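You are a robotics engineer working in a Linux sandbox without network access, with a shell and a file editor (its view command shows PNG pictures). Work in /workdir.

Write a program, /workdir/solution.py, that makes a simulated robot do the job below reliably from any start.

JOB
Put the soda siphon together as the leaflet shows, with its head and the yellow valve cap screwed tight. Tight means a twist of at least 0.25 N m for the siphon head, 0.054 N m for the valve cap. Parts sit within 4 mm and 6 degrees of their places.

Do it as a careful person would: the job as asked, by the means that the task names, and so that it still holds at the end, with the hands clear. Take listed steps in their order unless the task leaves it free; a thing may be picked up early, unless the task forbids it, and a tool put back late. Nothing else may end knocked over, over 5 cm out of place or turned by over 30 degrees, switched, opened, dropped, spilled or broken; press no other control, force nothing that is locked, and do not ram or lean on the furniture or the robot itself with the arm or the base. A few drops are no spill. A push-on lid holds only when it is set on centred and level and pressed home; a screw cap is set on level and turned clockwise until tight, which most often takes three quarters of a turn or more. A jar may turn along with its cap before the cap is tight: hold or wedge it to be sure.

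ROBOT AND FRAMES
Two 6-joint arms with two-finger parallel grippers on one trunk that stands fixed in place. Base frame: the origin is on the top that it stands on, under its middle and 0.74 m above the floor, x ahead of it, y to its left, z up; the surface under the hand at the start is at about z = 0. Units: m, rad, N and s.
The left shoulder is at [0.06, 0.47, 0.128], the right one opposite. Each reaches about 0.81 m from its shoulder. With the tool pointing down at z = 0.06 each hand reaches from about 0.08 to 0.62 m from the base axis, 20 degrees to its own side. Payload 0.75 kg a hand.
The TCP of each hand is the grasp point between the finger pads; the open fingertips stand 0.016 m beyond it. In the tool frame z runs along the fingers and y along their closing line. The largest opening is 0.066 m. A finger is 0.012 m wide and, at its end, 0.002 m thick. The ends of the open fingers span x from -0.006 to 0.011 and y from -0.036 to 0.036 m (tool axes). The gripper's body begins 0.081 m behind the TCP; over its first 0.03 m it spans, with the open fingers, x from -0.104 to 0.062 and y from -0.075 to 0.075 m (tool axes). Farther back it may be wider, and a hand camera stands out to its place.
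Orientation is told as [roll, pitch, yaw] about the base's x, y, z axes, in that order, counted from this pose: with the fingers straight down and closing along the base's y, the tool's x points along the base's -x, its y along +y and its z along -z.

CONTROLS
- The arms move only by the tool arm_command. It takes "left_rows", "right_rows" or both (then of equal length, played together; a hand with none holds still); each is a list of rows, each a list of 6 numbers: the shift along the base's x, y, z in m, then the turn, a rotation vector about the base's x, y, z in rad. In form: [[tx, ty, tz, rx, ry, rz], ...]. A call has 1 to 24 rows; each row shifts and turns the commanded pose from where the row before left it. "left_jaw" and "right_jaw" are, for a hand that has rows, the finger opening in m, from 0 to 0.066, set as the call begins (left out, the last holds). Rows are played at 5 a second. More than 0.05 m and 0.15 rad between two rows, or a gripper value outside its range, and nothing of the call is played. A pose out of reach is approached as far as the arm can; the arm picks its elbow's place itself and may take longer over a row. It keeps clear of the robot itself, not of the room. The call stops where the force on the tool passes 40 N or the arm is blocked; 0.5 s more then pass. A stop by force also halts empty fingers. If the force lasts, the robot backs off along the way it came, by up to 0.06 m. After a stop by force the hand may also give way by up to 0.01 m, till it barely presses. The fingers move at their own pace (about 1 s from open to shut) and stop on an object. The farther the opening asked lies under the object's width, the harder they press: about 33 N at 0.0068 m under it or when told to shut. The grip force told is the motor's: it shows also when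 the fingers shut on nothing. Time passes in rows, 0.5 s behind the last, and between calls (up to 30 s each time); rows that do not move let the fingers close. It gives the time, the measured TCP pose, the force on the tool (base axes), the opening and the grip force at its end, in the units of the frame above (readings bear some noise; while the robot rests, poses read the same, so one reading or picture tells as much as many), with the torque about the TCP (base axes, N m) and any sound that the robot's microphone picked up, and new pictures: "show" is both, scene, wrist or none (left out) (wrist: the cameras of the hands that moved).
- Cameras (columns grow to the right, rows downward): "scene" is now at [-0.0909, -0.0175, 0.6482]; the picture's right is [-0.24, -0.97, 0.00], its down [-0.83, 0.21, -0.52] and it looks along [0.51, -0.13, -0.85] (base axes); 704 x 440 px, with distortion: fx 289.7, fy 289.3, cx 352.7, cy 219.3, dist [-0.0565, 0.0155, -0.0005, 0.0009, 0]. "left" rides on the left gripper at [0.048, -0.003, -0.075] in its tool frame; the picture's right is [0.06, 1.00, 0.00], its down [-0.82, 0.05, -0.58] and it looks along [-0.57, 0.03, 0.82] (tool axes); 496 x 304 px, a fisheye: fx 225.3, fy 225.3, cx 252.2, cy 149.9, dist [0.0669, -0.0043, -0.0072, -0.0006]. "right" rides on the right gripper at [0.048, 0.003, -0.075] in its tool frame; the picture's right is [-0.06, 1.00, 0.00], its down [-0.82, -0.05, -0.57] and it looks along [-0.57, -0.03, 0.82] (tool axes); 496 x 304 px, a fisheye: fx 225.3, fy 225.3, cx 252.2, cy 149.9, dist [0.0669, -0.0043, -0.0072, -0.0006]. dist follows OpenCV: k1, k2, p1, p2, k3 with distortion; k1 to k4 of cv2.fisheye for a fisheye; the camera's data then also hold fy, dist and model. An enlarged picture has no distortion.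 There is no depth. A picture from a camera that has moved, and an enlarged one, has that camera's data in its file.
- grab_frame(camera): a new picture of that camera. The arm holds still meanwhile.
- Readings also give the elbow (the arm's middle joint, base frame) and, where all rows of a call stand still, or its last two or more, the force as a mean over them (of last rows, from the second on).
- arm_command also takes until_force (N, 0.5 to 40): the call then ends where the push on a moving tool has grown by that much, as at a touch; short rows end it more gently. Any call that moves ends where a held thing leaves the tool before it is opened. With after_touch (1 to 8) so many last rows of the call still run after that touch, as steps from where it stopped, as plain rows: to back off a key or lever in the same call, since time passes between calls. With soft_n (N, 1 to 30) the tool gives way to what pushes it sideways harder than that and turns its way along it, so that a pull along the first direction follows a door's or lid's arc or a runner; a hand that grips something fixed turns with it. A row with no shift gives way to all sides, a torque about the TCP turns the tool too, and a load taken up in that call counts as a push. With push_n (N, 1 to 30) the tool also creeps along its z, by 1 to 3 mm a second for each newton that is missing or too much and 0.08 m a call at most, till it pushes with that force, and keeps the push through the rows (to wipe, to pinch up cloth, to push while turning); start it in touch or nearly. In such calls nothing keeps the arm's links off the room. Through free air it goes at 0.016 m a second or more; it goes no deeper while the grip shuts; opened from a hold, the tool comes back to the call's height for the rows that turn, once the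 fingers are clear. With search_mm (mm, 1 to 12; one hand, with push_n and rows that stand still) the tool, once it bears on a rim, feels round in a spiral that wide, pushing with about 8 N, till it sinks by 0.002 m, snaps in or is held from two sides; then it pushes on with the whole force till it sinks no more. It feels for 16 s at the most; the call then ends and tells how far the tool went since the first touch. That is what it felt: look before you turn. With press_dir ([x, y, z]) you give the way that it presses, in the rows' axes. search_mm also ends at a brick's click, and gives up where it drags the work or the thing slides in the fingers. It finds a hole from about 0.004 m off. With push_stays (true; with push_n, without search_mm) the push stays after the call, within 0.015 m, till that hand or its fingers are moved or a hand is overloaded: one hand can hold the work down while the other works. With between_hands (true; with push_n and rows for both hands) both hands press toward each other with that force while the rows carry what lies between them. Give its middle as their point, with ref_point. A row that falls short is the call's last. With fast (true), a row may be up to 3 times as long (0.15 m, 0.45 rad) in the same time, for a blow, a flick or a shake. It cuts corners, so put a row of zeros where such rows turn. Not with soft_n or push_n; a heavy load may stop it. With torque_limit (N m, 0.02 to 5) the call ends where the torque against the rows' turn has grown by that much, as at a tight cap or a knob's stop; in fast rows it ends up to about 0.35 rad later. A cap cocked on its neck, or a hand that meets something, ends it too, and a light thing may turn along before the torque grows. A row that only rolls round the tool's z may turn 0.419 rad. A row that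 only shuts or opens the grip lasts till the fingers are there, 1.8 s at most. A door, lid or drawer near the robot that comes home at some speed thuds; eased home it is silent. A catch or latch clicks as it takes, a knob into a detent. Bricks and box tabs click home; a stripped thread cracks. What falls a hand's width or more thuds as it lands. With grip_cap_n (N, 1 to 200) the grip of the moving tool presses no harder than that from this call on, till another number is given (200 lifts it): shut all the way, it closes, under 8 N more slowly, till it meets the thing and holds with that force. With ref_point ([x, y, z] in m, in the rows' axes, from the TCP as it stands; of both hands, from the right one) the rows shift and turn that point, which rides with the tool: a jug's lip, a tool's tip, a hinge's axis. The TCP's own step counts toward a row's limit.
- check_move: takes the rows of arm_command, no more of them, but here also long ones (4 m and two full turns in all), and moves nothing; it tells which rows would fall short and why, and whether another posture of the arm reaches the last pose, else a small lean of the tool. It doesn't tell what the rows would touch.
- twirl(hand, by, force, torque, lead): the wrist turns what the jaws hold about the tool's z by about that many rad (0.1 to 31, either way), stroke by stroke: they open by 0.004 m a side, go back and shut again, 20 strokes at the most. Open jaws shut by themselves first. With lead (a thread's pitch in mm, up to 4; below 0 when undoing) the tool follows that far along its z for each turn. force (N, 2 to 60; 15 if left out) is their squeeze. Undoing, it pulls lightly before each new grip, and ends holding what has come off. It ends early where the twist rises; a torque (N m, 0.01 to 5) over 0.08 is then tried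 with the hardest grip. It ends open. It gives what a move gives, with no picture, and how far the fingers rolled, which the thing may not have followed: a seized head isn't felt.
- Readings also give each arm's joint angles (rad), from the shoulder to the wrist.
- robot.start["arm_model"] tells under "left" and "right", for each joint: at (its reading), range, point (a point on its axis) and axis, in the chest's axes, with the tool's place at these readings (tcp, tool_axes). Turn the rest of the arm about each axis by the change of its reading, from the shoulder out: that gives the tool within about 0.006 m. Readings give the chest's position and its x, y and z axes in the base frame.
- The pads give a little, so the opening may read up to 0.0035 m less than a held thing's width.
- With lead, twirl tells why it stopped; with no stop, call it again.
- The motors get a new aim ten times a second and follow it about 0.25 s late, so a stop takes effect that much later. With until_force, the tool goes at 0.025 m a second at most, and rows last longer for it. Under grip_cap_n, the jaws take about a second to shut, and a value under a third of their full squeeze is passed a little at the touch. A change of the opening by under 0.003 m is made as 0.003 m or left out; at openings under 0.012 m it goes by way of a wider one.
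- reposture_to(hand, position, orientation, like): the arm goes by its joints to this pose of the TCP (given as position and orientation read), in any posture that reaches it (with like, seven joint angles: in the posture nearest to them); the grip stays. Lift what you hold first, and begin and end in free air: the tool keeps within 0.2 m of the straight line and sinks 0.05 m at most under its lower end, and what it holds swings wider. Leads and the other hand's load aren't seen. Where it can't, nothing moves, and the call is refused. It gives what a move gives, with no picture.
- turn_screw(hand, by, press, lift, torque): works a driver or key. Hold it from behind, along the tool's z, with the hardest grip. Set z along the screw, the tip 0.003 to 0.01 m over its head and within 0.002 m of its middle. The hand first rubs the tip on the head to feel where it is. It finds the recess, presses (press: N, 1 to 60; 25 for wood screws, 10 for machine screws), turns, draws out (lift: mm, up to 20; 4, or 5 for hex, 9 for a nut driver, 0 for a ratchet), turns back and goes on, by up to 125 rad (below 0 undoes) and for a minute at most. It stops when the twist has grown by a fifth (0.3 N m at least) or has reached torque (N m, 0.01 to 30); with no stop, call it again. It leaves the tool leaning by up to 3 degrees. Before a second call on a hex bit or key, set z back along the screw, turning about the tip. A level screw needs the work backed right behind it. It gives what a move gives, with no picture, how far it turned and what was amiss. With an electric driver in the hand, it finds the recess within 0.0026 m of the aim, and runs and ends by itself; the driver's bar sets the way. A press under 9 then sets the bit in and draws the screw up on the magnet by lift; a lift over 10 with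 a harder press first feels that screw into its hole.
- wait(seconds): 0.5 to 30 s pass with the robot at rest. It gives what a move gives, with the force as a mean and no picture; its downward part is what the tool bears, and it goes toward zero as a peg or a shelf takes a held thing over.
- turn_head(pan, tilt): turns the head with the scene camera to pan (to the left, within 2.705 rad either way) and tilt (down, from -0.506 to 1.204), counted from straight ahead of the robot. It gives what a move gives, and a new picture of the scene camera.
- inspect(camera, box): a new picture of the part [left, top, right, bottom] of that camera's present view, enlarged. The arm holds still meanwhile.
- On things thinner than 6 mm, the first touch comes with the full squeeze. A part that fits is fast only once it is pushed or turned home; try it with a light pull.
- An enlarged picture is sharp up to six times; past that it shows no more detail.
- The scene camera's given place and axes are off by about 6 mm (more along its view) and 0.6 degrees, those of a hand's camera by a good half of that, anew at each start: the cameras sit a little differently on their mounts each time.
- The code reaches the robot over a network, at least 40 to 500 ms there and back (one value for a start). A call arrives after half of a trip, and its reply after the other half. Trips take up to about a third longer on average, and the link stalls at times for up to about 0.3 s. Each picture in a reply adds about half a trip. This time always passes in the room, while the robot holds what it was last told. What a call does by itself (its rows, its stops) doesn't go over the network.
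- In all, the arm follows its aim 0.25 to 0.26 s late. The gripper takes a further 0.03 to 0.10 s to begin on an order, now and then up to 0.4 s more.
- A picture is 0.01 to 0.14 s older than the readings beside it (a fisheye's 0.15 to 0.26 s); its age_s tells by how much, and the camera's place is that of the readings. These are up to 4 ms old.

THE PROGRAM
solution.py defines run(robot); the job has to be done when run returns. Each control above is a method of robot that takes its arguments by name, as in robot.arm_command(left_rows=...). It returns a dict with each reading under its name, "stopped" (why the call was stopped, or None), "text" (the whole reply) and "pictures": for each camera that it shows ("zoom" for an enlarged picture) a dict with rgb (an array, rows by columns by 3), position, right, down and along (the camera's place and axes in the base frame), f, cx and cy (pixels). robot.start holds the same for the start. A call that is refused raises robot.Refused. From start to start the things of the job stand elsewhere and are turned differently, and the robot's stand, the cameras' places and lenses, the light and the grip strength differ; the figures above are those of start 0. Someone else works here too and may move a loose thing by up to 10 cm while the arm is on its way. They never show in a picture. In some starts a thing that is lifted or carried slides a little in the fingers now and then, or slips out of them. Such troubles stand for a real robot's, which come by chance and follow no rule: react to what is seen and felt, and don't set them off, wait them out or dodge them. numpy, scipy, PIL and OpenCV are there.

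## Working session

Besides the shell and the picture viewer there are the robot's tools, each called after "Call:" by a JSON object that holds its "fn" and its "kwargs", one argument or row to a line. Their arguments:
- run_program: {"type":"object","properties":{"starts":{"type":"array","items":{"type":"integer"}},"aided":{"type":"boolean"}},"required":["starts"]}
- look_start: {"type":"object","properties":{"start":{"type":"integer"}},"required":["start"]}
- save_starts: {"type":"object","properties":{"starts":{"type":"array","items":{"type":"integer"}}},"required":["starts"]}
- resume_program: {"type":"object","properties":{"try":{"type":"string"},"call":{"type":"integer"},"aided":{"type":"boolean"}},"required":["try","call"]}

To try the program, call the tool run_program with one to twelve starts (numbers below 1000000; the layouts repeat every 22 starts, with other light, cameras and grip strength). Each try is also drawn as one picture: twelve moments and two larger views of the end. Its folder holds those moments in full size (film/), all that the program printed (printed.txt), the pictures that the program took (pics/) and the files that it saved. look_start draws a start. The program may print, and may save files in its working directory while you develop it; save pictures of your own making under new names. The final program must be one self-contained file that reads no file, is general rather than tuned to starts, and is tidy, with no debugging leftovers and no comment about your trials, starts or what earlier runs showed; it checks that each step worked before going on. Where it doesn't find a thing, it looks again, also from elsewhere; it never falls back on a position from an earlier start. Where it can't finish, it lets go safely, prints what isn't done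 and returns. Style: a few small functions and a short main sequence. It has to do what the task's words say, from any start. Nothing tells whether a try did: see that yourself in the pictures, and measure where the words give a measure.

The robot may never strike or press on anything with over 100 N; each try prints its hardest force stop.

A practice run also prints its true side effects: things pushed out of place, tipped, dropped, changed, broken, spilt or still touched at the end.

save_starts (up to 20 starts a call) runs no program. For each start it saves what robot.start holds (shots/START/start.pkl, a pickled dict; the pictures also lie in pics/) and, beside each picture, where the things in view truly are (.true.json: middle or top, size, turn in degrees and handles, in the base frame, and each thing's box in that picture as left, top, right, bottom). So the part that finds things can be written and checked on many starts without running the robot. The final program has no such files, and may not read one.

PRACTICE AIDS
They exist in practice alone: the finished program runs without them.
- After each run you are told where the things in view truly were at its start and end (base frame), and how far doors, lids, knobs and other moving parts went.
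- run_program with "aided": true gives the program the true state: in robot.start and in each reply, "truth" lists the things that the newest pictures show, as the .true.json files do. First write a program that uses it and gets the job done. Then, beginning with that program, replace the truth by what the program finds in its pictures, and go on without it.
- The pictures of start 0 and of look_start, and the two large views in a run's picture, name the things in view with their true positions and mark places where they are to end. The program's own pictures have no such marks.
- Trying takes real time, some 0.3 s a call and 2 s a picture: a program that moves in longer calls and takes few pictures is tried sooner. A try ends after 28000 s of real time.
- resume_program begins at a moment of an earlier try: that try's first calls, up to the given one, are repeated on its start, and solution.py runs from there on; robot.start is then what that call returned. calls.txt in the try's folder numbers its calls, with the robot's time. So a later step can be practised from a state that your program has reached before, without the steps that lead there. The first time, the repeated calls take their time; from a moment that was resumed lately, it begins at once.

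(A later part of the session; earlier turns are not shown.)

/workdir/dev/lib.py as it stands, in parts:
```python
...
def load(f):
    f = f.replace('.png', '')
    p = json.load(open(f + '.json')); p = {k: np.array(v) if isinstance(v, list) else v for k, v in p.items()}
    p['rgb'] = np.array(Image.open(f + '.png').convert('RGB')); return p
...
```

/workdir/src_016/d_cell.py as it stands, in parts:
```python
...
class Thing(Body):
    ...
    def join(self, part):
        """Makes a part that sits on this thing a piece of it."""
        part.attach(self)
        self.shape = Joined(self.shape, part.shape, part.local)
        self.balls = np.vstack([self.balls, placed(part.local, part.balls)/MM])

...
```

```bash
cd /workdir; ls -d runs/01[4-9]* runs/02*; for d in runs/01[6-9]_* runs/02*_*; do echo "$d: $(grep -h -E '  see [lr]\.(sle|rin|tub|hea|cap) [0-9/]+ d[0-9.]+(, [lr]\.(sle|rin|tub|hea|cap) [0-9/]+ d[0-9.]+)? +\|' $d/log.txt 2>/dev/null | sed -E 's/.*see ([lr]\.[a-z]+) ([0-9]+)\/[0-9]+ d([0-9.]+).*/\1:\3/' | tr '\n' ' ')"; done
```

```text
runs/014_start3
runs/015_start3
runs/016_start3
runs/016_start5
runs/018_start11
runs/018_start118
runs/018_start13
runs/018_start4
runs/019_start13
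runs/019_start5
runs/020_start13
runs/021_start23
runs/021_start24
runs/021_start26
runs/021_start29
runs/021_start30
runs/021_start43
runs/016_start3: 
runs/016_start5: 
runs/018_start11: 
runs/018_start118: 
runs/018_start13: 
runs/018_start4: 
runs/019_start13: l.sle:7.6 l.sle:0.4 l.sle:0.4 l.sle:0.3 l.rin:4.9 l.rin:0.9 l.rin:0.3 l.rin:0.1 r.tub:3.5 r.tub:1.1 r.tub:0.6 r.tub:0.6 r.hea:6.1 r.hea:0.8 r.hea:0.2 r.hea:0.2 r.hea:4.3 r.hea:1.7 r.hea:1.5 r.cap:2.2 r.cap:0.9 r.cap:0.9 r.cap:0.4 
runs/019_start5: l.sle:11.4 l.sle:10.0 l.sle:6.1 l.sle:3.1 l.rin:13.2 l.rin:0.9 l.rin:0.7 l.rin:10.7 r.rin:8.5 r.rin:0.9 r.rin:0.5 r.rin:1.4 r.tub:3.7 r.tub:0.5 r.tub:0.3 r.tub:1.1 r.tub:3.2 r.tub:2.1 r.tub:0.4 r.tub:3.7 r.tub:2.1 r.tub:0.7 
runs/020_start13: r.cap:2.5 r.cap:0.8 r.cap:1.1 r.cap:0.4 r.cap:0.2 r.cap:10.9 
runs/021_start23: l.sle:10.0 l.sle:1.9 l.sle:1.1 l.sle:0.2 l.sle:0.1 l.rin:12.4 l.rin:0.7 l.rin:0.2 l.rin:0.9 l.rin:0.1 r.tub:13.4 r.tub:1.2 r.tub:1.2 r.tub:2.4 r.tub:2.3 r.hea:3.5 r.hea:1.2 r.hea:0.6 r.hea:0.3 r.hea:0.2 r.cap:2.2 r.cap:0.7 r.cap:0.6 r.cap:0.9 r.cap:0.7 
runs/021_start24: l.sle:5.7 l.sle:0.5 l.sle:0.5 l.sle:0.1 l.sle:0.1 l.rin:3.5 l.rin:0.8 l.rin:0.5 l.rin:0.6 l.rin:0.3 r.tub:1.1 r.tub:1.1 r.tub:0.7 r.tub:1.3 r.tub:0.8 r.hea:4.4 r.hea:0.6 r.hea:0.7 r.hea:0.1 r.hea:8.0 r.hea:14.9 
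runs/021_start26: l.sle:9.6 l.sle:0.5 l.sle:0.3 l.sle:0.8 l.sle:0.0 l.rin:3.6 l.rin:0.4 l.rin:0.6 l.rin:0.7 l.rin:0.4 r.tub:3.9 r.tub:1.1 r.tub:0.9 r.tub:0.3 r.tub:0.4 r.hea:1.9 r.hea:0.3 r.hea:3.4 r.hea:0.4 r.hea:0.4 r.hea:1.3 r.hea:0.5 r.cap:5.9 r.cap:1.4 r.cap:0.5 r.cap:0.9 r.cap:2.7 
runs/021_start29: l.sle:12.6 l.sle:1.4 l.sle:1.1 l.sle:0.2 l.sle:0.0 l.rin:4.9 l.rin:1.2 l.rin:1.0 l.rin:0.5 l.rin:0.2 r.tub:12.5 r.tub:2.4 r.tub:1.5 r.tub:1.0 r.tub:2.2 r.hea:6.2 r.hea:0.8 r.hea:0.4 r.hea:0.4 r.hea:0.1 r.cap:8.2 r.cap:1.5 r.cap:0.5 r.cap:0.4 r.cap:0.8 
runs/021_start30: l.sle:17.5 l.sle:0.9 l.sle:0.7 l.sle:0.3 l.sle:0.1 l.rin:9.0 l.rin:0.6 l.rin:0.2 l.rin:1.0 l.rin:0.2 r.tub:4.5 r.tub:0.7 r.tub:0.5 r.tub:0.5 r.tub:2.9 r.hea:8.9 r.hea:1.7 r.hea:0.2 r.hea:0.3 r.hea:2.8 r.cap:10.0 r.cap:2.9 r.cap:0.8 r.cap:0.8 r.cap:2.7 
runs/021_start43: l.sle:24.5 l.sle:2.7 l.sle:0.9 l.sle:1.0 l.sle:0.1 l.rin:6.4 l.rin:1.3 l.rin:0.5 l.rin:0.6 l.rin:0.2 r.tub:10.5 r.tub:1.9 r.tub:1.6 r.tub:0.3 r.tub:0.2 r.hea:8.7 r.hea:0.8 r.hea:0.5 r.hea:0.2 r.hea:0.0 r.cap:6.3 r.cap:7.3 r.cap:1.3 r.cap:21.6 r.cap:2.1 r.cap:0.6 r.cap:3.7 r.cap:1.1 
```

```bash
cd /workdir; for s in 26 30; do echo == $s; grep -v "stops so far" runs/021_start$s/log.txt | grep -B5 -A4 -E "SETBACK|!! " | cut -c1-230; done | head -120; grep -h -E "SETBACK|thud" runs/01[6-9]*/log.txt runs/02*/log.txt | cut -c1-200
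```

```text
== 26
[258  335s  366w  28c] right jaws 0.0 {'grip_cap_n': 200} -> 0.0164 32.9
[270  345s  377w  28c] right glide by [ 0.  0. 36.] err [-1.2 -0.3 -1.9] [-0.4  0.3  0.3] left 32 27 20 14 8 -1 -2 -3 -2 0 1 2 side 0.8 2.0 1.6 1.0 2.2 2.3 0.4 0.2 0.9 1.0 0.6 1.3 F [-0.1, -2.0, -2.1] w 0.0164
[272  347s  379w  28c]   see r.tub 76/129 d0.3  | [ 57.3 160.4 141.7] tilt [0.  0.5] true [ 58. 165. 142.] 1 y-73.0 off[ 0.3 -0.1 -0.5 -2.1  1.4  0.6]
[273  348s  380w  28c] left jaws 0.066 {} -> 0.0659 0.0
[275  358s  389w  28c] left move by [-187. -383.    7.] to [ 83.  66. 280.] err [46.6 24.8 40.4] [ 4.1 -3.7  5.5] q [-1.62 -0.22  1.66  0.5   1.26 -0.69] w 0.0657
[275  358s  389w  28c] SETBACK the left arm was stopped (stopped in row 16 (left hand): the force on the tool passed its limit at 44 N (the readings are from after the stop) (hand on the other arm); the commanded pose is now the m
[277  360s  390w  28c] right glide by [  0.    0.  125.1] err [ -37.4    0.1 -101.5] [ 0.5 -6.5  9. ] left 101 102 side 23.8 37.4 F [0.6, -1.0, -2.3] w 0.0165
[278  361s  391w  28c] left jaws 0.066 {} -> 0.0659 0.1
[279  364s  394w  28c] left move by [-17.  19.  39.] to [112. 110. 359.] err [-0.8 -1.4 -4.3] [0.7 0.1 0.2] q [-1.69 -0.24  1.56  0.51  1.42 -0.69] w 0.0659
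[281  374s  404w  28c] left move by [158. 342. -85.] to [270. 450. 270.] err [1.  0.3 3.2] [-0.4 -0.2  0.2] q [-0.08 -0.41  1.83 -0.    1.85 -0.09] w 0.0659
[283  384s  415w  29c] right move by [  56. -567.   63.] to [ 220. -450.  330.] err [-22.9  -0.1   8. ] [ 2.4 -0.2  6.4] q [ 0.08 -0.58  1.73  0.08  2.07 -0.02] w 0.0165
[283  384s  415w  29c] SETBACK the right arm does not reach its place
[289  389s  421w  29c] right glide by [ 0.   0.  29.7] err [0.2 0.3 0.4] [ 0.3 -0.2 -0. ] left 22 14 6 1 -0 -0 side 1.4 0.2 0.4 0.8 0.4 0.4 F [-1.0, -0.2, -2.6] w 0.0165
[290  392s  424w  29c] right move by [ 23.  -0. -38.] to [ 220. -450.  330.] err [-0.7 -0.4  1.5] [ 0.   0.1 -0.2] q [ 0.1  -0.52  1.72  0.05  2.03  0.11] w 0.0165
[292  393s  426w  29c]   see s.bot 78/184 d0.4  | [  0.   0. 111.] tilt [-0.  0.] true [  0.   0. 111.] 0 y-110.0
[294  395s  429w  29c]   see s.hea 84/297 d2.4  | [ -18.4 -107.5   35.5] tilt [-0. -0.] true [ -18. -107.   36.] 0 y-84.0
--
[379  503s  607w  47c] right jaws 0.066 {} -> 0.0659 0.0
[381  512s  614w  47c] right move by [ -18.  -63. -184.] to [ 125. -145.  104.] err [-1.4 -3.3  8.7] [-0.2 -0.9  0.1] q [ 1.38 -0.03  2.   -0.01  1.18  1.11] w 0.0659
[383  513s  617w  48c]   see r.hea 70/293 d1.9  | [ -17.6 -106.2   35.5] tilt [-0.  0.] true [ -18. -107.   36.] 0 y-84.0 off[ 0.3 -0.1  0.4 -0.2 -1.3 -0.7]
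[384  518s  622w  48c] right move by [  3.   2. -56.] to [ 126. -145.   56.] err [ 0.8  6.5 16.9] [ 2.9 -0.4  0.6] q [1.37 0.04 2.07 0.01 1.01 1.08] w 0.0631
[386  519s  627w  49c]   see r.hea 66/372 d0.3  | [ -17.1 -106.7   35.5] tilt [0. 0.] true [ -19. -111.   36.] 0 y-84.0 off[ 0.3 -0.1  0.3 -0.4 -1.3 -0.7]
[388  522s  634w  49c] SETBACK the right arm was stopped (stopped in row 1 (right hand): the force on the tool passed its limit at 40 N (the readings are from after the stop); the commanded pose is now the measured one)
[389  524s  637w  49c] right jaws 0.066 {} -> 0.0652 0.0
[390  527s  642w  49c] right move by [-0. -1. 48.] to [ 127. -139.  122.] err [-0.7 -0.7 -3.9] [-0.3  0.  -0.1] q [ 1.37 -0.02  1.97  0.01  1.19  1.09] w 0.0659
[392  537s  649w  49c] right move by [  94. -310.  211.] to [ 220. -450.  330.] err [1.4 1.4 0.2] [0.4 0.2 0.2] q [ 0.1  -0.51  1.7   0.03  2.07  0.13] w 0.0659
[394  538s  651w  50c]   see s.bot 80/185 d2.4  | [  0.    0.1 111. ] tilt [-0.  0.] true [  0.   0. 111.] 0 y-109.0
== 30
[254  350s  402w  48c] right jaws 0.0 {'grip_cap_n': 200} -> 0.0166 33.1
[265  360s  413w  48c] right glide by [ 0.  0. 36.] err [-0.1  0.3  0.1] [-0.2 -0.4  0.4] left 31 27 21 11 5 3 0 -1 -2 -0 -0 side 0.4 0.4 0.7 0.7 0.7 1.2 1.1 0.7 0.8 0.2 0.3 F [2.9, 5.5, 3.1] w 0.0166
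[267  361s  415w  48c]   see r.tub 77/134 d0.5  | [  3.4 133.1 142.6] tilt [ 0.1 -0.1] true [  7. 136. 144.] 0 y-113.0 off[-0.4 -1.2  0.6 -0.9  0.7  3. ]
[268  363s  417w  48c] left jaws 0.066 {} -> 0.0657 0.1
[270  372s  426w  48c] left move by [-202. -420.    7.] to [ 68.  30. 280.] err [123.1  67.   39.3] [ 9.  -1.6 15. ] q [-1.42 -0.17  1.57  0.41  1.37 -0.59] w 0.0652
[270  372s  426w  48c] SETBACK the left arm was stopped (stopped in row 12 (left hand): the force on the tool passed its limit at 46 N (the readings are from after the stop) (hand on the other arm); the commanded pose is now the m
[272  374s  428w  48c] right glide by [  0.    0.  124.2] err [  -5.8   -8.7 -112. ] [ 1.2 -1.   3.5] left 112 112 side 8.5 10.4 F [3.5, 7.0, 1.1] w 0.0164
[274  383s  438w  49c] left move by [ 79. 353. -49.] to [270. 450. 270.] err [-2.  -0.4 -1.9] [-0.1  0.7 -0.1] q [-0.06 -0.43  1.87 -0.04  1.86 -0.04] w 0.0607
[277  395s  453w  49c] right move by [  90. -497.   72.] to [ 220. -450.  330.] err [-4.2 -3.2 -4.5] [1.5 0.2 2. ] q [ 0.08 -0.52  1.73  0.05  2.03 -0.01] w 0.0164
[279  396s  455w  49c]   see s.bot 76/183 d14.1  | [  0.7   0.1 111. ] tilt [-0.1  0.4] true [  0.   0. 111.] 0 y-63.0
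[570  921s 1372w  92c] SETBACK the siphon head does not sit in its place
[745 1216s 1696w 112c] SETBACK no camera shows the valve cap over the siphon head
[768 1286s 1753w 118c] SETBACK no camera shows the valve cap over the siphon head
[791 1356s 1810w 123c] SETBACK no camera shows the valve cap over the siphon head
[224  364s  397w  40c] SETBACK the sealing ring does not sit in its place
[425  686s  795w  66c] SETBACK the riser tube does not sit in its place
[463  764s  837w  69c] SETBACK the fingers missed the riser tube
[504  836s  879w  72c] SETBACK the fingers missed the riser tube
[1067 1704s 2588w  28c] SETBACK the valve cap does not sit in its place
[1080 1750s 2615w  29c] SETBACK the right arm does not reach its place
[1093 1782s 2634w  30c] SETBACK the valve cap is not where it was seen
[369  509s  722w  67c] SETBACK the siphon head is not where it was seen
[370  513s  729w  67c]    !! arm_command None ['heard: thud']
[470  706s  944w 116c] SETBACK the siphon head is nowhere to be seen
[567  873s 1132w 165c] SETBACK the siphon head is nowhere to be seen
[664 1037s 1312w 212c] SETBACK the siphon head is nowhere to be seen
[761 1200s 1484w 258c] SETBACK the siphon head is nowhere to be seen
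[275  358s  389w  28c] SETBACK the left arm was stopped (stopped in row 16 (left hand): the force on the tool passed its limit at 44 N (the readings are from after the stop) (hand on the other arm); t
[283  384s  415w  29c] SETBACK the right arm does not reach its place
[388  522s  634w  49c] SETBACK the right arm was stopped (stopped in row 1 (right hand): the force on the tool passed its limit at 40 N (the readings are from after the stop); the commanded pose is no
[270  372s  426w  48c] SETBACK the left arm was stopped (stopped in row 12 (left hand): the force on the tool passed its limit at 46 N (the readings are from after the stop) (hand on the other arm); t
[636 1052s 1656w 109c] SETBACK the valve cap is not where it was seen
```

```bash
cd /workdir; grep -v "stops so far" runs/021_start43/log.txt | grep -A32 "checkpoint valve cap" | cut -c1-230
```

```text
[623 1011s 1633w 108c] ==== checkpoint valve cap call 623
[625 1025s 1639w 108c] left move by [ 81. 454.  75.] to [270. 450. 270.] err [ 0.7 -1.7 -5.2] [-0.1  1.4  0.6] q [-0.06 -0.4   1.87 -0.08  1.84 -0.17] w 0.0545
[626 1027s 1639w 108c] right jaws 0.046 {} -> 0.0458 0.1
[629 1042s 1647w 108c] right move by [-117. -234. -186.] to [  14. -281.   98.] err [ 0.7 -0.8  0.2] [-0.4  0.1 -0.2] q [ 1.84 -0.43  2.44 -0.11  1.15 -2.75] w 0.0458
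[631 1044s 1649w 108c]   see r.cap 73/68 d6.3  | [-118.6 -230.     9. ] tilt [-0. -0.] true [-122. -234.    9.] 0 y-129.0 off[-2.3 -1.3  0.7  5.4 -0.7  0.9]
[632 1048s 1652w 108c] right move by [ -5.  -1. -49.] to [  13. -281.   50.] err [ 0.1  0.4 -0.1] [ 0.2 -0.2  0. ] q [ 1.86 -0.32  2.55 -0.1   0.93 -2.73] w 0.0458
[634 1049s 1654w 109c]   see r.cap 2/96 d7.3, r.cap 3/100 d2.1  | [-118.6 -230.     9. ] tilt [-0. -0.] true [ -44. -269.    9.] 0 y-128.0 off[-2.3 -1.3  0.7  5.4 -0.7  0.9]
[636 1052s 1656w 109c]   see r.cap 1/67 d1.3  | [-118.6 -230.     9. ] tilt [-0. -0.] true [ -44. -269.    9.] 0 y-128.0 off[-2.3 -1.3  0.7  5.4 -0.7  0.9]
[636 1052s 1656w 109c] SETBACK the valve cap is not where it was seen
[639 1069s 1666w 110c] right move by [ 207. -170.  280.] to [ 220. -450.  330.] err [-3.1  2.2  0.2] [-0.1 -0.1  0.2] q [ 0.17 -0.51  1.71 -0.08  2.06  0.11] w 0.0458
[641 1070s 1667w 110c]   see s.bot 90/135 d2.4  | [  0.1   0.  111. ] tilt [-0.  0.] true [  0.   0. 111.] 0 y-125.0
[643 1072s 1670w 110c]   see   | [-119.3 -230.     9. ] tilt [-0. -0.] true [ -44. -269.    9.] 0 y-128.0
[645 1072s 1672w 111c]   locate s.cap 75/68 d6.9 (array([  89., -320.,    9.]), -90) (array([  89., -322.,    9.]), -128.0)
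[646 1076s 1673w 111c] right jaws 0.046 {} -> 0.0458 0.1
[648 1085s 1678w 111c] right move by [-133.  137. -233.] to [  89. -320.   98.] err [ 3.1 -1.4 -0.2] [-0.5  0.3 -0. ] q [ 1.36 -0.62  2.56  0.    1.21  0.31] w 0.0458
[650 1086s 1680w 111c]   see r.cap 92/66 d21.6  | [ -44.3 -268.2    9. ] tilt [-0.  -0.1] true [ -44. -269.    9.] 0 y-128.0 off[-0.2 -1.   0.3  5.  -0.5  0. ]
[651 1090s 1682w 111c] right move by [ 11.  -1. -49.] to [  87. -319.   50.] err [-0.6 -1.4 -1.2] [-0.2 -0.1 -0.1] q [ 1.4  -0.49  2.68 -0.09  0.98  0.36] w 0.0458
[653 1091s 1683w 111c]   see r.cap 95/103 d2.1  | [ -47.5 -267.4    9. ] tilt [-0.  -0.1] true [ -44. -269.    9.] 0 y-128.0 off[-0.2 -0.9  0.4  5.8 -0.3  0. ]
[662 1101s 1688w 111c] right glide by [ -0.1   3.2 -28.4] err [ 0.   0.3 -0.1] [-0.2  0.2  0.2] left 26 22 18 14 11 8 4 0 -0 side 0.6 0.4 0.3 0.8 0.6 0.4 0.3 0.5 0.3 F [0.1, 2.5, 0.3] w 0.0458
[664 1102s 1690w 111c]   see r.cap 93/116 d0.6  | [ -48.3 -267.3    9. ] tilt [-0.  -0.1] true [ -44. -269.    9.] 0 y-128.0 off[-0.2 -0.9  0.4  6.  -0.4  0. ]
[664 1102s 1690w 111c] right glide by [-0.4 -0.1  0.5] err [ 0.4  0.1 -0.5] [-0.2  0.3  0.1] left  side  F [0.1, 2.5, -1.0] w 0.0458
[665 1106s 1692w 111c] right jaws 0.0 {'grip_cap_n': 22} -> 0.019 19.4
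[668 1109s 1695w 111c] right glide by [0. 0. 8.] err [ 0.  -0.3 -0.3] [ 0.1  0.1 -0. ] left 2 1 0 side 0.7 0.6 0.3 F [-0.9, 2.0, -0.1] w 0.019
[670 1111s 1698w 112c]   see r.cap 77/90 d3.7  | [ -50.7 -275.1   15.6] tilt [ 2.  -0.7] true [ -44. -269.   17.] 0 y-128.0 off[-0.2 -0.4  0.8  6.2  0.7  0. ]
[671 1113s 1700w 112c] left jaws 0.066 {} -> 0.0655 0.1
[674 1126s 1712w 112c] left move by [ -17. -453.   16.] to [245. -10. 280.] err [-0.6  2.   5.8] [ 0.1 -1.6  0.1] q [-0.85  0.8   0.99 -1.8   1.99 -1.45] w 0.0655
[676 1128s 1714w 112c]   see l.bot 82/115 d23.4  | [  0.1  -0.  111. ] tilt [0.  0.1] true [  0.   0. 111.] 0 y-125.0 off[-1.4  0.5 -1.   2.6 -1.4  4. ]
[679 1145s 1732w 112c] right move by [ 49. 272. 287.] to [131. -52. 311.] err [0.4 1.9 1.9] [-0.4 -0.   0. ] q [ 1.41  0.26  0.93 -0.13  1.87 -2.78] w 0.019
[681 1146s 1734w 112c]   see r.cap 81/85 d1.1  | [ -1.9  -2.4 301.4] tilt [0.5 0.5] true [ 15.  -1. 307.] 5 y51.0 off[-0.2 -0.3  0.9  5.9  1.2  0. ]
[685 1148s 1743w 118c]   see s.bot 31/27 d4.1, r.hea 79/113 d20.0, l.hea 63/195 d1.5, s.hea 59/240 d6.4, r.cap 31/38 d0.6, l.cap 37/33 d1.6, s.bot 33/16 d3.1, r.cap 67/38 d0.5, l.cap 66/33 d1.5  | [ 10.6  -2.9 307. ] tilt [ 4.3 -2
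[686 1157s 1749w 118c] right move by [-13.   3.  -9.] to [132. -49. 309.] err [ 0.4 -1.2  1.5] [ 0.1 -0.   0.2] q [ 1.43  0.32  0.87 -0.1   1.95 -2.76] w 0.019
[690 1158s 1756w 120c]   see r.hea 77/220 d0.8, l.hea 56/234 d0.4, s.hea 67/283 d0.5, r.cap 71/64 d0.5, l.cap 66/37 d1.4  | [ -3.   -1.5 300. ] tilt [0.1 0.4] true [  1.  -1. 300.] 0 y52.0 off[-1.6 -1.1  0.9  5.3 -0.4 -5.1]
[693 1166s 1762w 120c] right glide by [-0.2  0.6 -8. ] err [ 0.   0.5 -0.3] [-0.4  0.2 -0.1] left 3 -0 -0 side 0.7 0.5 0.4 F [-1.1, -2.4, -4.2] w 0.019
```

```bash
cd /workdir; python3 - <<'E'
import pickle, numpy as np
for s in (23,24,26,29,30,43):
    L=pickle.load(open(f'runs/021_start{s}/log.pkl','rb'))
    last={}; print('==',s)
    for i,(n,k,r) in enumerate(L):
        for t in r.get('truth') or []:
            if 'block' in t['name']:
                c=(*t['centre'],t['yaw'])
                if t['name'] in last and (np.abs(np.array(c[:3])-last[t['name']][:3]).max()>0.0015): print(i+1,n,t['name'],c); last[t['name']]=np.array(c)
                last.setdefault(t['name'],np.array(c))
print([ (t['name'],t['size']) for t in L[0][2]['truth']])
E
grep -v "stops so far" runs/021_start23/log.txt | grep -A14 "checkpoint riser" | cut -c1-260;  grep -v "stops so far" runs/021_start26/log.txt | grep -A16 "^\[394" | cut -c1-230
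```

```text
== 23
458 arm_command drying block (0.265, 0.132, 0.017, -112.0)
== 24
== 26
== 29
52 arm_command drying block (0.016, 0.178, 0.017, -99.0)
== 30
== 43
[('siphon bottle', [0.093, 0.093, 0.222]), ('neck sleeve', [0.035, 0.035, 0.055]), ('sealing ring', [0.035, 0.035, 0.014]), ('riser tube', [0.018, 0.018, 0.204]), ('siphon head', [0.05, 0.115, 0.071]), ('valve cap', [0.02, 0.02, 0.018]), ('leaflet', [0.42, 0.193, 0.265]), ('drying block', [0.21, 0.08, 0.034])]
[208  263s  316w  37c] ==== checkpoint riser tube call 208
[210  274s  323w  38c] left move by [ 85. 485. -22.] to [270. 450. 270.] err [ 0.7 -0.8 -0.4] [ 0.1  0.4 -0.1] q [-0.12 -0.39  1.83  0.05  1.83 -0.1 ] w 0.0522
[211  276s  324w  38c] right jaws 0.044 {} -> 0.0441 0.1
[214  290s  332w  38c] right move by [182. 151. -15.] to [267.  28. 264.] err [-1.   0.1  3.3] [ 0.1 -0.1  0.1] q [ 0.93  0.34  1.21  0.84  1.26 -1.28] w 0.0441
[216  291s  334w  38c]   see r.tub 75/145 d13.4  | [ 49.4 135.4 107.8] tilt [0.1 0. ] true [ 46. 131. 108.] 0 y-108.0 off[-0.6  0.6 -1.5  0.4  0.3 -0.5]
[217  295s  336w  38c] right move by [-15.  18. -45.] to [251.  52. 231.] err [ 0.3 -1.4 -1.3] [-0.2  0.4 -0.3] q [ 0.97  0.39  1.29  0.87  1.17 -1.35] w 0.0441
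[219  296s  337w  38c]   see r.tub 81/180 d1.2  | [ 48.6 134.1 107.7] tilt [0.1 0. ] true [ 46. 131. 108.] 0 y-108.0 off[-0.6  0.5 -1.6 -0.2  0.6 -0.2]
[234  309s  344w  39c] right glide by [-11.2  18.2 -19.4] err [0.5 0.6 0.1] [-0.4  0.2  0.3] left 26 21 17 13 9 4 1 -0 -0 -0 -1 0 0 0 -0 side 1.1 0.1 0.7 0.8 0.7 1.7 1.4 2.9 0.8 1.0 1.4 1.0 1.1 0.9 0.8 F [3.5, 6.2, 0.7] w 0.0441
[236  310s  346w  39c]   see r.tub 88/181 d1.2  | [ 47.3 133.3 107.7] tilt [0.2 0. ] true [ 46. 131. 108.] 0 y-108.0 off[-0.6  0.5 -1.6 -0.4  0.8 -0. ]
[241  314s  348w  39c] right glide by [-1.7 -0.3  0.2] err [ 0.3 -0.3  0.5] [-0.8  0.3  0.7] left 1 1 0 0 0 side 0.5 0.5 0.7 0.5 0.7 F [-0.1, -0.5, 0.2] w 0.0441
[242  316s  350w  39c] right jaws 0.0 {'grip_cap_n': 200} -> 0.0164 29.8
[249  322s  356w  39c] right glide by [ 0.  0. 36.] err [0.2 0.2 0.2] [0.3 0.3 0.6] left 32 24 18 13 5 0 -0 side 0.4 0.5 0.1 0.1 0.3 0.5 0.3 F [0.2, 0.4, -1.4] w 0.0164
[251  323s  358w  39c]   see r.tub 81/127 d2.4  | [ 48.8 131.5 147.6] tilt [-0.8 -0.4] true [ 46. 132. 145.] 0 y-107.0 off[-0.6  0.4 -1.7  0.1  0.5 -0.1]
[252  324s  359w  39c] left jaws 0.066 {} -> 0.0661 0.2
[254  335s  369w  39c] left move by [-157. -418.    9.] to [112.  31. 280.] err [-1.9 -0.3 -0.4] [-0.1 -0.2 -0.3] q [-1.69 -0.05  1.61  0.6   1.12 -0.93] w 0.0661
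[394  538s  651w  50c]   see s.bot 80/185 d2.4  | [  0.    0.1 111. ] tilt [-0.  0.] true [  0.   0. 111.] 0 y-109.0
[396  540s  653w  50c]   see s.hea 84/307 d2.1  | [ -17.9 -107.4   35.5] tilt [-0. -0.] true [ -19. -108.   36.] 0 y-84.0
[398  542s  655w  50c]   see s.cap 96/87 d2.6  | [-127.9 -267.6    9. ] tilt [ 0.  -0.1] true [-125. -268.    9.] 0 y-53.0
[399  543s  656w  51c] right jaws 0.066 {} -> 0.0659 0.1
[401  553s  663w  51c] right move by [ -92.  303. -228.] to [ 125. -146.  104.] err [-1.5 -2.2  1.9] [-0.2 -0.2 -0.1] q [ 1.38 -0.02  2.01 -0.    1.15  1.09] w 0.0659
[403  555s  665w  52c]   see r.hea 70/280 d3.4  | [ -17.1 -107.    35.5] tilt [-0.  0.] true [ -19. -108.   36.] 0 y-84.0 off[ 0.2 -0.1  0.3 -0.4 -1.2 -0. ]
[404  559s  670w  52c] right move by [  2.  -0. -49.] to [ 126. -145.   56.] err [-1.9  1.1  4. ] [ 0.8 -0.3  0.8] q [1.37 0.06 2.08 0.   1.   1.09] w 0.0659
[406  560s  675w  53c]   see r.hea 63/374 d0.4  | [ -16.4 -107.2   35.5] tilt [0. 0.] true [ -21. -111.   36.] 0 y-84.0 off[ 0.2 -0.1  0.3 -0.5 -1.2 -0. ]
[424  578s  720w  53c] right glide by [  2.   -1.  -33.8] err [-0.7  0.1  0.1] [ 0.2 -0.1  0.1] left 28 24 21 19 14 9 5 2 -1 -1 -1 -2 -2 -0 -0 -0 -0 0 side 0.7 0.2 0.4 1.1 0.1 0.6 0.4 0.9 1.2 1.3 0.5 0.6 0.7 0.7 0.7 1.0 0.6 0.7 F 
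[426  579s  724w  54c]   see r.hea 69/340 d0.4  | [ -16.4 -107.3   35.5] tilt [0. 0.] true [ -23. -116.   36.] 0 y-84.0 off[ 0.2 -0.1  0.3 -0.6 -1.1 -0. ]
[426  579s  724w  54c] right glide by [ 0.4 -0.4 -0.2] err [-0.4  0.4  0.2] [ 0.3 -0.   0.2] left  side  F [-0.4, 0.5, 0.1] w 0.0659
[427  582s  734w  54c] right jaws 0.0 {'grip_cap_n': 200} -> 0.0482 32.5
[431  586s  745w  54c] right glide by [0. 0. 8.] err [ 0.3  0.2 -0.6] [0.7 0.  0. ] left 3 2 1 1 side 1.8 1.6 0.4 0.4 F [-0.5, -2.1, -4.0] w 0.0482
[433  587s  749w  55c]   see r.hea 64/311 d1.3  | [ -16.4 -106.3   43.2] tilt [ 0.8 -0.1] true [ -23. -114.   43.] 1 y-85.0 off[ 0.3 -0.1  0.3 -0.7 -1.1 -0.4]
[435  598s  767w  55c] right move by [  93. -305.  296.] to [ 220. -450.  330.] err [ 2.3  1.7 -6.3] [-0.6  0.8 -0.4] q [ 0.12 -0.51  1.73  0.02  2.06  0.14] w 0.0479
[436  600s  769w  55c] left jaws 0.063 {} -> 0.063 0.1
[438  610s  783w  55c] left move by [ -53. -467.  -69.] to [210. -14. 199.] err [-0.3  1.6  5.3] [ 0.3 -1.1 -0.1] q [-0.89  0.76  1.14 -1.44  1.88 -1.22] w 0.063
```

```bash
cd /workdir; ls shots | tr '\n' ' '; ls shots/0 shots/0/pics; python3 - <<'E'
import json,glob,numpy as np
for s in range(22):
    f=glob.glob(f'shots/{s}/pics/*scene*.true.json')[0]
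    T=json.load(open(f)); T=T['things'] if isinstance(T,dict) and 'things' in T else T
    T={t['name']:t for t in T}
    print(s,' '.join(f"{n.split()[-1][:4]}({t['centre'][0]*1e3:.0f},{t['centre'][1]*1e3:.0f}|{t['yaw']:.0f})" for n,t in sorted(T.items())))
E
cat dev/replay.py
```

```text
0 1 10 100 101 102 103 104 105 106 107 108 109 11 110 111 112 113 114 115 116 117 118 119 12 13 14 15 16 17 18 19 2 20 21 3 4 5 6 7 8 9 shots/0:
pics
start.pkl

shots/0/pics:
000_left.json
000_left.png
000_left.true.json
000_right.json
000_right.png
000_right.true.json
000_scene.json
000_scene.png
000_scene.true.json
0 leaf(414,-355|-83) slee(155,218|-103) tube(123,81|-103) ring(139,149|-103) bott(185,-83|-69) head(176,-263|-95) cap(53,-272|-116)
1 bloc(253,136|-108) leaf(374,-405|-70) slee(275,202|-108) tube(231,69|-108) ring(253,136|-108) bott(185,-62|-73) head(33,-127|-62) cap(144,-235|-66)
2 bloc(216,197|-123) leaf(404,-397|-111) slee(254,256|-123) tube(178,138|-123) ring(216,197|-123) bott(155,-49|-59) head(152,-272|-101) cap(121,-339|-64)
3 bloc(202,185|-98) leaf(378,-386|-99) slee(212,254|-98) tube(192,116|-98) ring(202,185|-98) bott(163,-55|-79) head(164,-209|-104) cap(190,-327|-119)
4 bloc(182,194|-73) leaf(414,-347|-71) slee(162,261|-73) tube(203,127|-73) ring(182,194|-73) bott(141,-37|-110) head(123,-144|-84) cap(17,-304|-53)
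5 bloc(130,172|-94) leaf(410,-347|-86) slee(135,242|-94) tube(126,102|-94) ring(130,172|-94) bott(198,-95|-124) head(27,-153|-83) cap(185,-261|-126)
6 bloc(181,198|-60) leaf(405,-352|-87) slee(145,258|-60) tube(216,138|-60) ring(181,198|-60) bott(178,-54|-76) head(147,-192|-67) cap(51,-318|-54)
7 leaf(395,-380|-76) slee(26,245|-99) tube(4,107|-99) ring(15,176|-99) bott(121,-24|-115) head(76,-207|-100) cap(86,-272|-117)
8 leaf(322,-354|-85) slee(183,194|-113) tube(128,66|-113) ring(156,130|-113) bott(122,-70|-63) head(31,-217|-61) cap(-13,-309|-82)
9 leaf(389,-307|-91) slee(248,162|-102) tube(218,25|-102) ring(233,93|-102) bott(165,-108|-108) head(138,-254|-87) cap(73,-320|-97)
10 leaf(360,-336|-79) slee(142,174|-82) tube(162,35|-82) ring(152,104|-82) bott(137,-98|-84) head(21,-239|-62) cap(199,-371|-101)
11 leaf(394,-335|-92) slee(75,234|-88) tube(79,95|-88) ring(77,164|-88) bott(194,-68|-94) head(132,-255|-63) cap(15,-207|-67)
12 leaf(381,-340|-96) slee(87,264|-60) tube(157,143|-60) ring(122,204|-60) bott(150,-47|-71) head(80,-240|-61) cap(-30,-291|-69)
13 bloc(116,195|-127) leaf(394,-349|-80) slee(159,250|-127) tube(74,139|-127) ring(116,195|-127) bott(204,-1|-122) head(185,-209|-50) cap(119,-331|-61)
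14 leaf(390,-359|-73) slee(213,255|-120) tube(143,134|-120) ring(178,195|-120) bott(118,-80|-74) head(102,-209|-97) cap(126,-345|-55)
15 leaf(362,-427|-72) slee(88,228|-95) tube(77,88|-95) ring(82,158|-95) bott(151,-53|-114) head(101,-192|-53) cap(74,-293|-82)
16 leaf(369,-426|-95) slee(45,240|-74) tube(83,105|-74) ring(64,172|-74) bott(132,-56|-75) head(101,-232|-90) cap(167,-288|-71)
17 leaf(317,-394|-87) slee(180,200|-123) tube(105,82|-123) ring(142,141|-123) bott(175,-82|-68) head(122,-254|-51) cap(2,-320|-56)
18 bloc(249,186|-84) leaf(359,-438|-104) slee(241,256|-84) tube(256,116|-84) ring(249,186|-84) bott(172,-60|-90) head(78,-185|-80) cap(155,-383|-83)
19 bloc(224,174|-75) leaf(400,-414|-102) slee(205,242|-75) tube(242,107|-75) ring(224,174|-75) bott(164,-66|-103) head(194,-217|-32) cap(105,-276|-91)
20 bloc(215,205|-57) leaf(364,-376|-91) slee(176,264|-57) tube(253,146|-57) ring(215,205|-57) bott(173,-117|-77) head(152,-244|-80) cap(7,-280|-57)
21 bloc(109,199|-61) leaf(401,-361|-87) slee(76,261|-61) tube(143,138|-61) ring(109,199|-61) bott(134,2|-110) head(88,-197|-41) cap(11,-287|-129)
"""Replays a recorded run offline: Replay(run) is a robot that returns the recorded replies."""
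import pickle, json, glob, os, numpy as np
from PIL import Image
class Done(BaseException): pass
def loadpic(f):
    p = json.load(open(f[:-4] + '.json')); p['rgb'] = np.array(Image.open(f).convert('RGB')); return p
class Replay:
    class Refused(Exception): pass
    def __init__(s, run, stop=10**9):
        k = run.rstrip('/').split('start')[-1]
        s.start = pickle.load(open(run + '/start.pkl' if os.path.exists(run + '/start.pkl') else f'/workdir/shots/{k}/start.pkl', 'rb'))
        s.log = pickle.load(open(run + '/log.pkl', 'rb')); s.n = 0; s.stop = stop
        pics = sorted(f for f in glob.glob(run + '/pics/*.png') if not os.path.basename(f).startswith('000'))
        pics.sort(key=lambda f: int(os.path.basename(f).split('_')[0]))
        s.pics = dict(zip([i for i, l in enumerate(s.log) if l[0] in ('inspect', 'turn_head', 'grab_frame')], pics))
    def __getattr__(s, name):
        if name.startswith('__'): raise AttributeError(name)
        def f(**k):
            if s.n >= min(s.stop, len(s.log)): raise Done
            n, kk, r = s.log[s.n]
            if n != name: print('diverged at', s.n + 1, n, name); raise Done
            r = dict(r)
            if s.n in s.pics: r['pictures'] = {s.pics[s.n].split('_')[-1][:-4]: loadpic(s.pics[s.n])}
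            s.n += 1
            return r
        return f
```

```bash
cd /workdir; python3 - <<'E'
import pickle, numpy as np
for s in (23,29):
    L=pickle.load(open(f'runs/021_start{s}/log.pkl','rb'))
    last={}; print('==',s)
    for i,(n,k,r) in enumerate(L[:470]):
        for t in r.get('truth') or []:
            if 'block' in t['name'] or 'tube' in t['name'] and i<275:
                c=(*t['centre'],t['yaw'],t['tilt'])
                if last.get(t['name'])!=c: print(i+1,n[:4],t['name'][-5:],c, end=' ; ')
                last[t['name']]=c
                if 'block' in t['name']: lb=i+1
    print()
E
grep -v "stops so far" runs/021_start23/log.txt | grep -A8 "^\[254" | cut -c1-200; cat runs/021_start23/printed.txt | tail -5
```

```text
== 23
1 turn  tube (0.231, 0.069, 0.108, -108.0, 0) ; 1 turn block (0.253, 0.136, 0.017, -108.0, 0) ; 59 arm_  tube (0.231, 0.07, 0.108, -108.0, 0) ; 61 arm_  tube (0.231, 0.069, 0.108, -108.0, 0) ; 242 arm_  tube (0.231, 0.07, 0.108, -108.0, 0) ; 243 arm_  tube (0.231, 0.069, 0.112, -108.0, 0) ; 244 arm_  tube (0.231, 0.07, 0.12, -107.0, 0) ; 245 arm_  tube (0.231, 0.07, 0.126, -107.0, 0) ; 246 arm_  tube (0.231, 0.07, 0.132, -107.0, 0) ; 247 arm_  tube (0.231, 0.07, 0.139, -107.0, 0) ; 248 arm_  tube (0.231, 0.07, 0.144, -107.0, 0) ; 249 arm_  tube (0.231, 0.07, 0.145, -107.0, 0) ; 253 arm_  tube (0.23, 0.07, 0.146, -107.0, 0) ; 254 arm_  tube (0.23, 0.071, 0.146, -107.0, 0) ; 257 arm_  tube (0.187, -0.057, 0.354, -136.0, 1) ; 258 arm_  tube (0.186, -0.057, 0.354, -136.0, 1) ; 264 arm_  tube (0.179, -0.061, 0.354, -137.0, 0) ; 268 arm_  tube (0.181, -0.06, 0.35, -137.0, 0) ; 269 arm_  tube (0.183, -0.061, 0.346, -137.0, 1) ; 270 arm_  tube (0.184, -0.06, 0.343, -137.0, 1) ; 271 arm_  tube (0.186, -0.061, 0.343, -137.0, 0) ; 272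 arm_  tube (0.185, -0.06, 0.344, -137.0, 0) ; 458 arm_ block (0.265, 0.132, 0.017, -112.0, 0) ; 
== 29
1 turn  tube (0.004, 0.107, 0.108, -99.0, 0) ; 32 arm_ block (0.015, 0.176, 0.017, -99.0, 0) ; 52 arm_  tube (0.005, 0.109, 0.108, -99.0, 0) ; 52 arm_ block (0.016, 0.178, 0.017, -99.0, 0) ; 55 arm_  tube (0.005, 0.108, 0.108, -99.0, 0) ; 55 arm_ block (0.015, 0.177, 0.017, -99.0, 0) ; 230 arm_  tube (0.004, 0.108, 0.113, -99.0, 0) ; 231 arm_  tube (0.004, 0.107, 0.116, -99.0, 0) ; 232 arm_  tube (0.005, 0.107, 0.123, -99.0, 0) ; 233 arm_  tube (0.005, 0.108, 0.131, -98.0, 0) ; 234 arm_  tube (0.004, 0.108, 0.138, -98.0, 1) ; 235 arm_  tube (0.004, 0.108, 0.148, -98.0, 1) ; 236 arm_  tube (0.005, 0.109, 0.147, -99.0, 1) ; 237 arm_  tube (0.005, 0.108, 0.145, -99.0, 1) ; 238 arm_  tube (0.005, 0.106, 0.146, -98.0, 1) ; 239 arm_  tube (0.003, 0.107, 0.146, -98.0, 0) ; 240 arm_  tube (0.003, 0.107, 0.143, -98.0, 0) ; 241 arm_  tube (0.004, 0.107, 0.143, -98.0, 0) ; 242 arm_  tube (0.004, 0.107, 0.144, -98.0, 0) ; 243 wait  tube (0.004, 0.107, 0.143, -99.0, 0) ; 246 arm_  tube (0.005, 0.107, 0.143, -99.0, 0) ; 250 arm_  tube (0.128, -0.023, 0.364, -157.0, 2) ; 251 arm_  tube (0.127, -0.022, 0.365, -157.0, 1) ; 254 wait  tube (0.126, -0.022, 0.365, -157.0, 2) ; 257 arm_  tube (0.121, -0.025, 0.349, -157.0, 1) ; 261 arm_  tube (0.122, -0.025, 0.348, -157.0, 1) ; 262 arm_  tube (0.123, -0.025, 0.342, -157.0, 1) ; 263 arm_  tube (0.123, -0.025, 0.341, -157.0, 1) ; 264 wait  tube (0.123, -0.025, 0.342, -157.0, 1) ; 267 arm_  tube (0.124, -0.024, 0.337, -157.0, 1) ; 268 arm_  tube (0.122, -0.022, 0.331, -157.0, 1) ; 269 arm_  tube (0.121, -0.023, 0.33, -157.0, 1) ; 270 arm_  tube (0.122, -0.023, 0.324, -157.0, 2) ; 271 arm_  tube (0.123, -0.024, 0.325, -157.0, 1) ; 272 arm_  tube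 (0.123, -0.025, 0.325, -157.0, 1) ; 273 arm_  tube (0.123, -0.024, 0.324, -157.0, 0) ; 274 arm_  tube (0.123, -0.023, 0.325, -157.0, 0) ; 
[254  335s  369w  39c] left move by [-157. -418.    9.] to [112.  31. 280.] err [-1.9 -0.3 -0.4] [-0.1 -0.2 -0.3] q [-1.69 -0.05  1.61  0.6   1.12 -0.93] w 0.0661
[256  336s  371w  39c]   see l.bot 81/168 d3.3  | [ -0.   0. 111.] tilt [-0. -0.] true [  0.   0. 111.] 0 y-73.0 off[ 1.5 -0.9  0.6 -3.3 -0.8  1. ]
[258  343s  378w  39c] right move by [ -50. -133.  218.] to [189. -65. 469.] err [ 2.4  4.3 -4.8] [-0.5 -0.1  0.5] q [ 1.08 -0.12  1.17  0.42  1.28 -0.45] w 0.0164
[260  344s  380w  40c]   see r.tub 76/132 d2.3  | [  2.6   6.6 358.1] tilt [0.7 0.1] true [  1.   5. 354.] 1 y-136.0 off[-0.6  0.5 -1.6 -0.2  1.1 -0.1]
[263  346s  385w  41c]   see l.bot 89/119 d0.7, s.bot 82/107 d0.5, l.rin 96/102 d0.9, s.rin 89/133 d0.2, l.tub 73/97 d14.8, s.tub 99/89 d6.7, ODDS l.tube, l.tub 54/98 d7.2, ODDS l.tube  | [  6.    3.6
[264  349s  388w  41c] right move by [-6. -5. -1.] to [186. -67. 460.] err [-0.6 -0.4  0.7] [ 0.   0.2 -0.1] q [ 1.09 -0.16  1.23  0.42  1.24 -0.45] w 0.0164
[267  350s  391w  42c]   see l.bot 80/138 d0.1, s.bot 85/120 d1.2, l.rin 92/137 d0.5, s.rin 90/160 d0.2, l.tub 79/73 d4.9, s.tub 91/97 d1.5  | [ -5.4   0.2 354. ] tilt [ 0.  -0.3] true [ -6.   1. 354.
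[272  355s  397w  42c] right glide by [  5.3   0.2 -11. ] err [0.2 0.5 0.9] [-0.2 -0.2  0. ] left 8 4 1 0 1 side 1.0 0.8 0.6 0.6 0.8 F [-0.9, 1.2, -0.7] w 0.0164
[275  356s  400w  42c]   see l.bot 91/144 d0.5, s.bot 85/135 d0.7, l.rin 96/148 d0.5, s.rin 87/173 d0.1, l.tub 80/78 d1.7, s.tub 96/98 d1.3  | [  0.2   1.1 344.1] tilt [-0.1  0.1] true [  0.   2. 344.
```

```bash
cd /workdir; grep -v "stops so far" runs/021_start23/log.txt | awk -F'[][]' '{split($2,a," "); if (a[1]>=350 && a[1]<=480) print}' | grep -v " see " | cut -c1-200; ls runs/021_start23/film; cat runs/021_start23/printed.txt | head
```

```text
[365  457s  565w  54c] right glide by [ -2.6  -0.  -30.4] err [0.1 0.2 0.8] [ 0.7 -0.   0.2] left 27 23 20 15 12 8 4 -0 -1 -1 -1 -2 1 2 1 1 1 side 0.7 0.9 0.1 0.2 0.4 0.7 1.0 0.8 0.9 0.5 1.0 1.1 1.3 1
[374  464s  571w  54c] right glide by [-0.5 -0.7 -0.8] err [0.4 0.3 0.9] [0.4 0.2 0. ] left 1 -0 -0 0 0 1 1 side 0.4 0.9 1.5 1.4 0.9 0.4 0.4 F [0.6, -0.4, 0.7] w 0.0661
[375  467s  574w  54c] right jaws 0.0 {'grip_cap_n': 200} -> 0.0493 29.5
[382  472s  580w  54c] right glide by [0. 0. 8.] err [-0.1  0.  -0.2] [ 0.6 -0.  -0.1] left 5 1 -1 -2 -1 0 0 side 2.1 1.3 1.0 1.0 0.7 0.4 0.1 F [0.2, 0.3, -2.9] w 0.0493
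[385  475s  583w  54c] left jaws 0.066 {} -> 0.0661 0.1
[387  486s  594w  54c] left move by [  11. -435.    8.] to [282.  16. 280.] err [-1.8  1.2  5. ] [ 0.6 -1.   0.1] q [-0.76  0.61  1.37 -1.76  1.83 -1.23] w 0.0661
[391  496s  606w  55c] right move by [154.  61. 258.] to [190. -61. 292.] err [-1.8 -0.3 -1. ] [-0.1  0.2  0.1] q [ 1.28  0.28  0.97 -0.02  1.86 -2.73] w 0.0493
[398  504s  622w  59c] right move by [ 3.  2. -5.] to [193. -61. 288.] err [1.  0.6 0.1] [ 0.  -0.2 -0.1] q [ 1.28  0.29  0.97 -0.02  1.86 -2.74] w 0.0493
[413  518s  641w  63c] right glide by [-1.6 -0.4 -2.7] err [ 0.5 -0.7  0.5] [ 0.1 -0.2 -0.1] left -0 -1 -1 -1 -0 -0 1 2 2 1 1 side 1.3 1.5 0.9 0.6 0.7 0.9 2.5 1.3 0.7 0.9 0.8 F [-0.4, 0.2, -2.0] w 0.0
[421  526s  655w  66c] right glide by [ -1.1   0.2 -14.1] err [ 0.5 -0.4 -0.2] [-0.4  0.1 -0.1] left 11 5 -0 -0 side 0.7 0.4 0.6 0.7 F [0.8, -1.1, -3.5] w 0.0493
[440  544s  683w  70c] right glide by [ -0.7  -0.5 -15.9] err [ 0.8 -0.2  0.7] [-0.1 -0.1  0.1] left 16 10 7 3 1 1 1 -2 -2 -2 -1 1 1 1 1 side 0.5 0.5 1.2 0.3 0.6 0.6 0.6 0.9 0.4 0.9 1.3 1.1 1.0 0.2 0.
[451  556s  706w  75c] right glide by [ -0.6   0.5 -12.6] err [ 0.4 -0.2  0.2] [-0.1 -0.2  0.2] left 9 4 1 1 1 0 0 side 1.0 0.1 0.7 0.7 1.0 0.5 0.4 F [-0.8, -1.7, -4.1] w 0.0486
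[456  563s  725w  80c] left jaws 0.063 {} -> 0.063 0.1
[460  581s  758w  80c] left move by [-131.  -27.  -89.] to [146.  -7. 193.] err [ 1.1  0.2 -0.5] [-0.4  0.2  0.4] q [-1.73  0.29  2.12  2.26  1.23  0.51] w 0.063
[463  585s  767w  80c] left move by [ 25. -21. -15.] to [171. -36. 189.] err [ 0.   0.8 -0.6] [ 0.1 -0.  -0.2] q [-1.65  0.35  2.06  2.33  1.15  0.54] w 0.063
[474  594s  786w  81c] left glide by [ 16.  -18.8  -1.5] err [-0.3 -0.4 -0.4] [ 0.2  0.2 -0. ] left 20 17 14 9 6 2 1 -0 -0 side 1.0 0.6 1.0 1.0 1.4 1.3 0.6 0.9 0.7 F [-0.5, 0.9, 0.8] w 0.063
[480  598s  797w  81c] left glide by [0.4 1.2 0. ] err [-0.4 -0.3  0.9] [-0.1  0.1  0.5] left 0 0 0 0 side 1.1 0.9 0.8 0.9 F [1.4, -2.5, -0.1] w 0.063
00_0s.png
01_29s.png
02_63s.png
03_114s.png
04_186s.png
05_303s.png
06_493s.png
07_612s.png
08_686s.png
09_798s.png
10_982s.png
11_1123s.png
```

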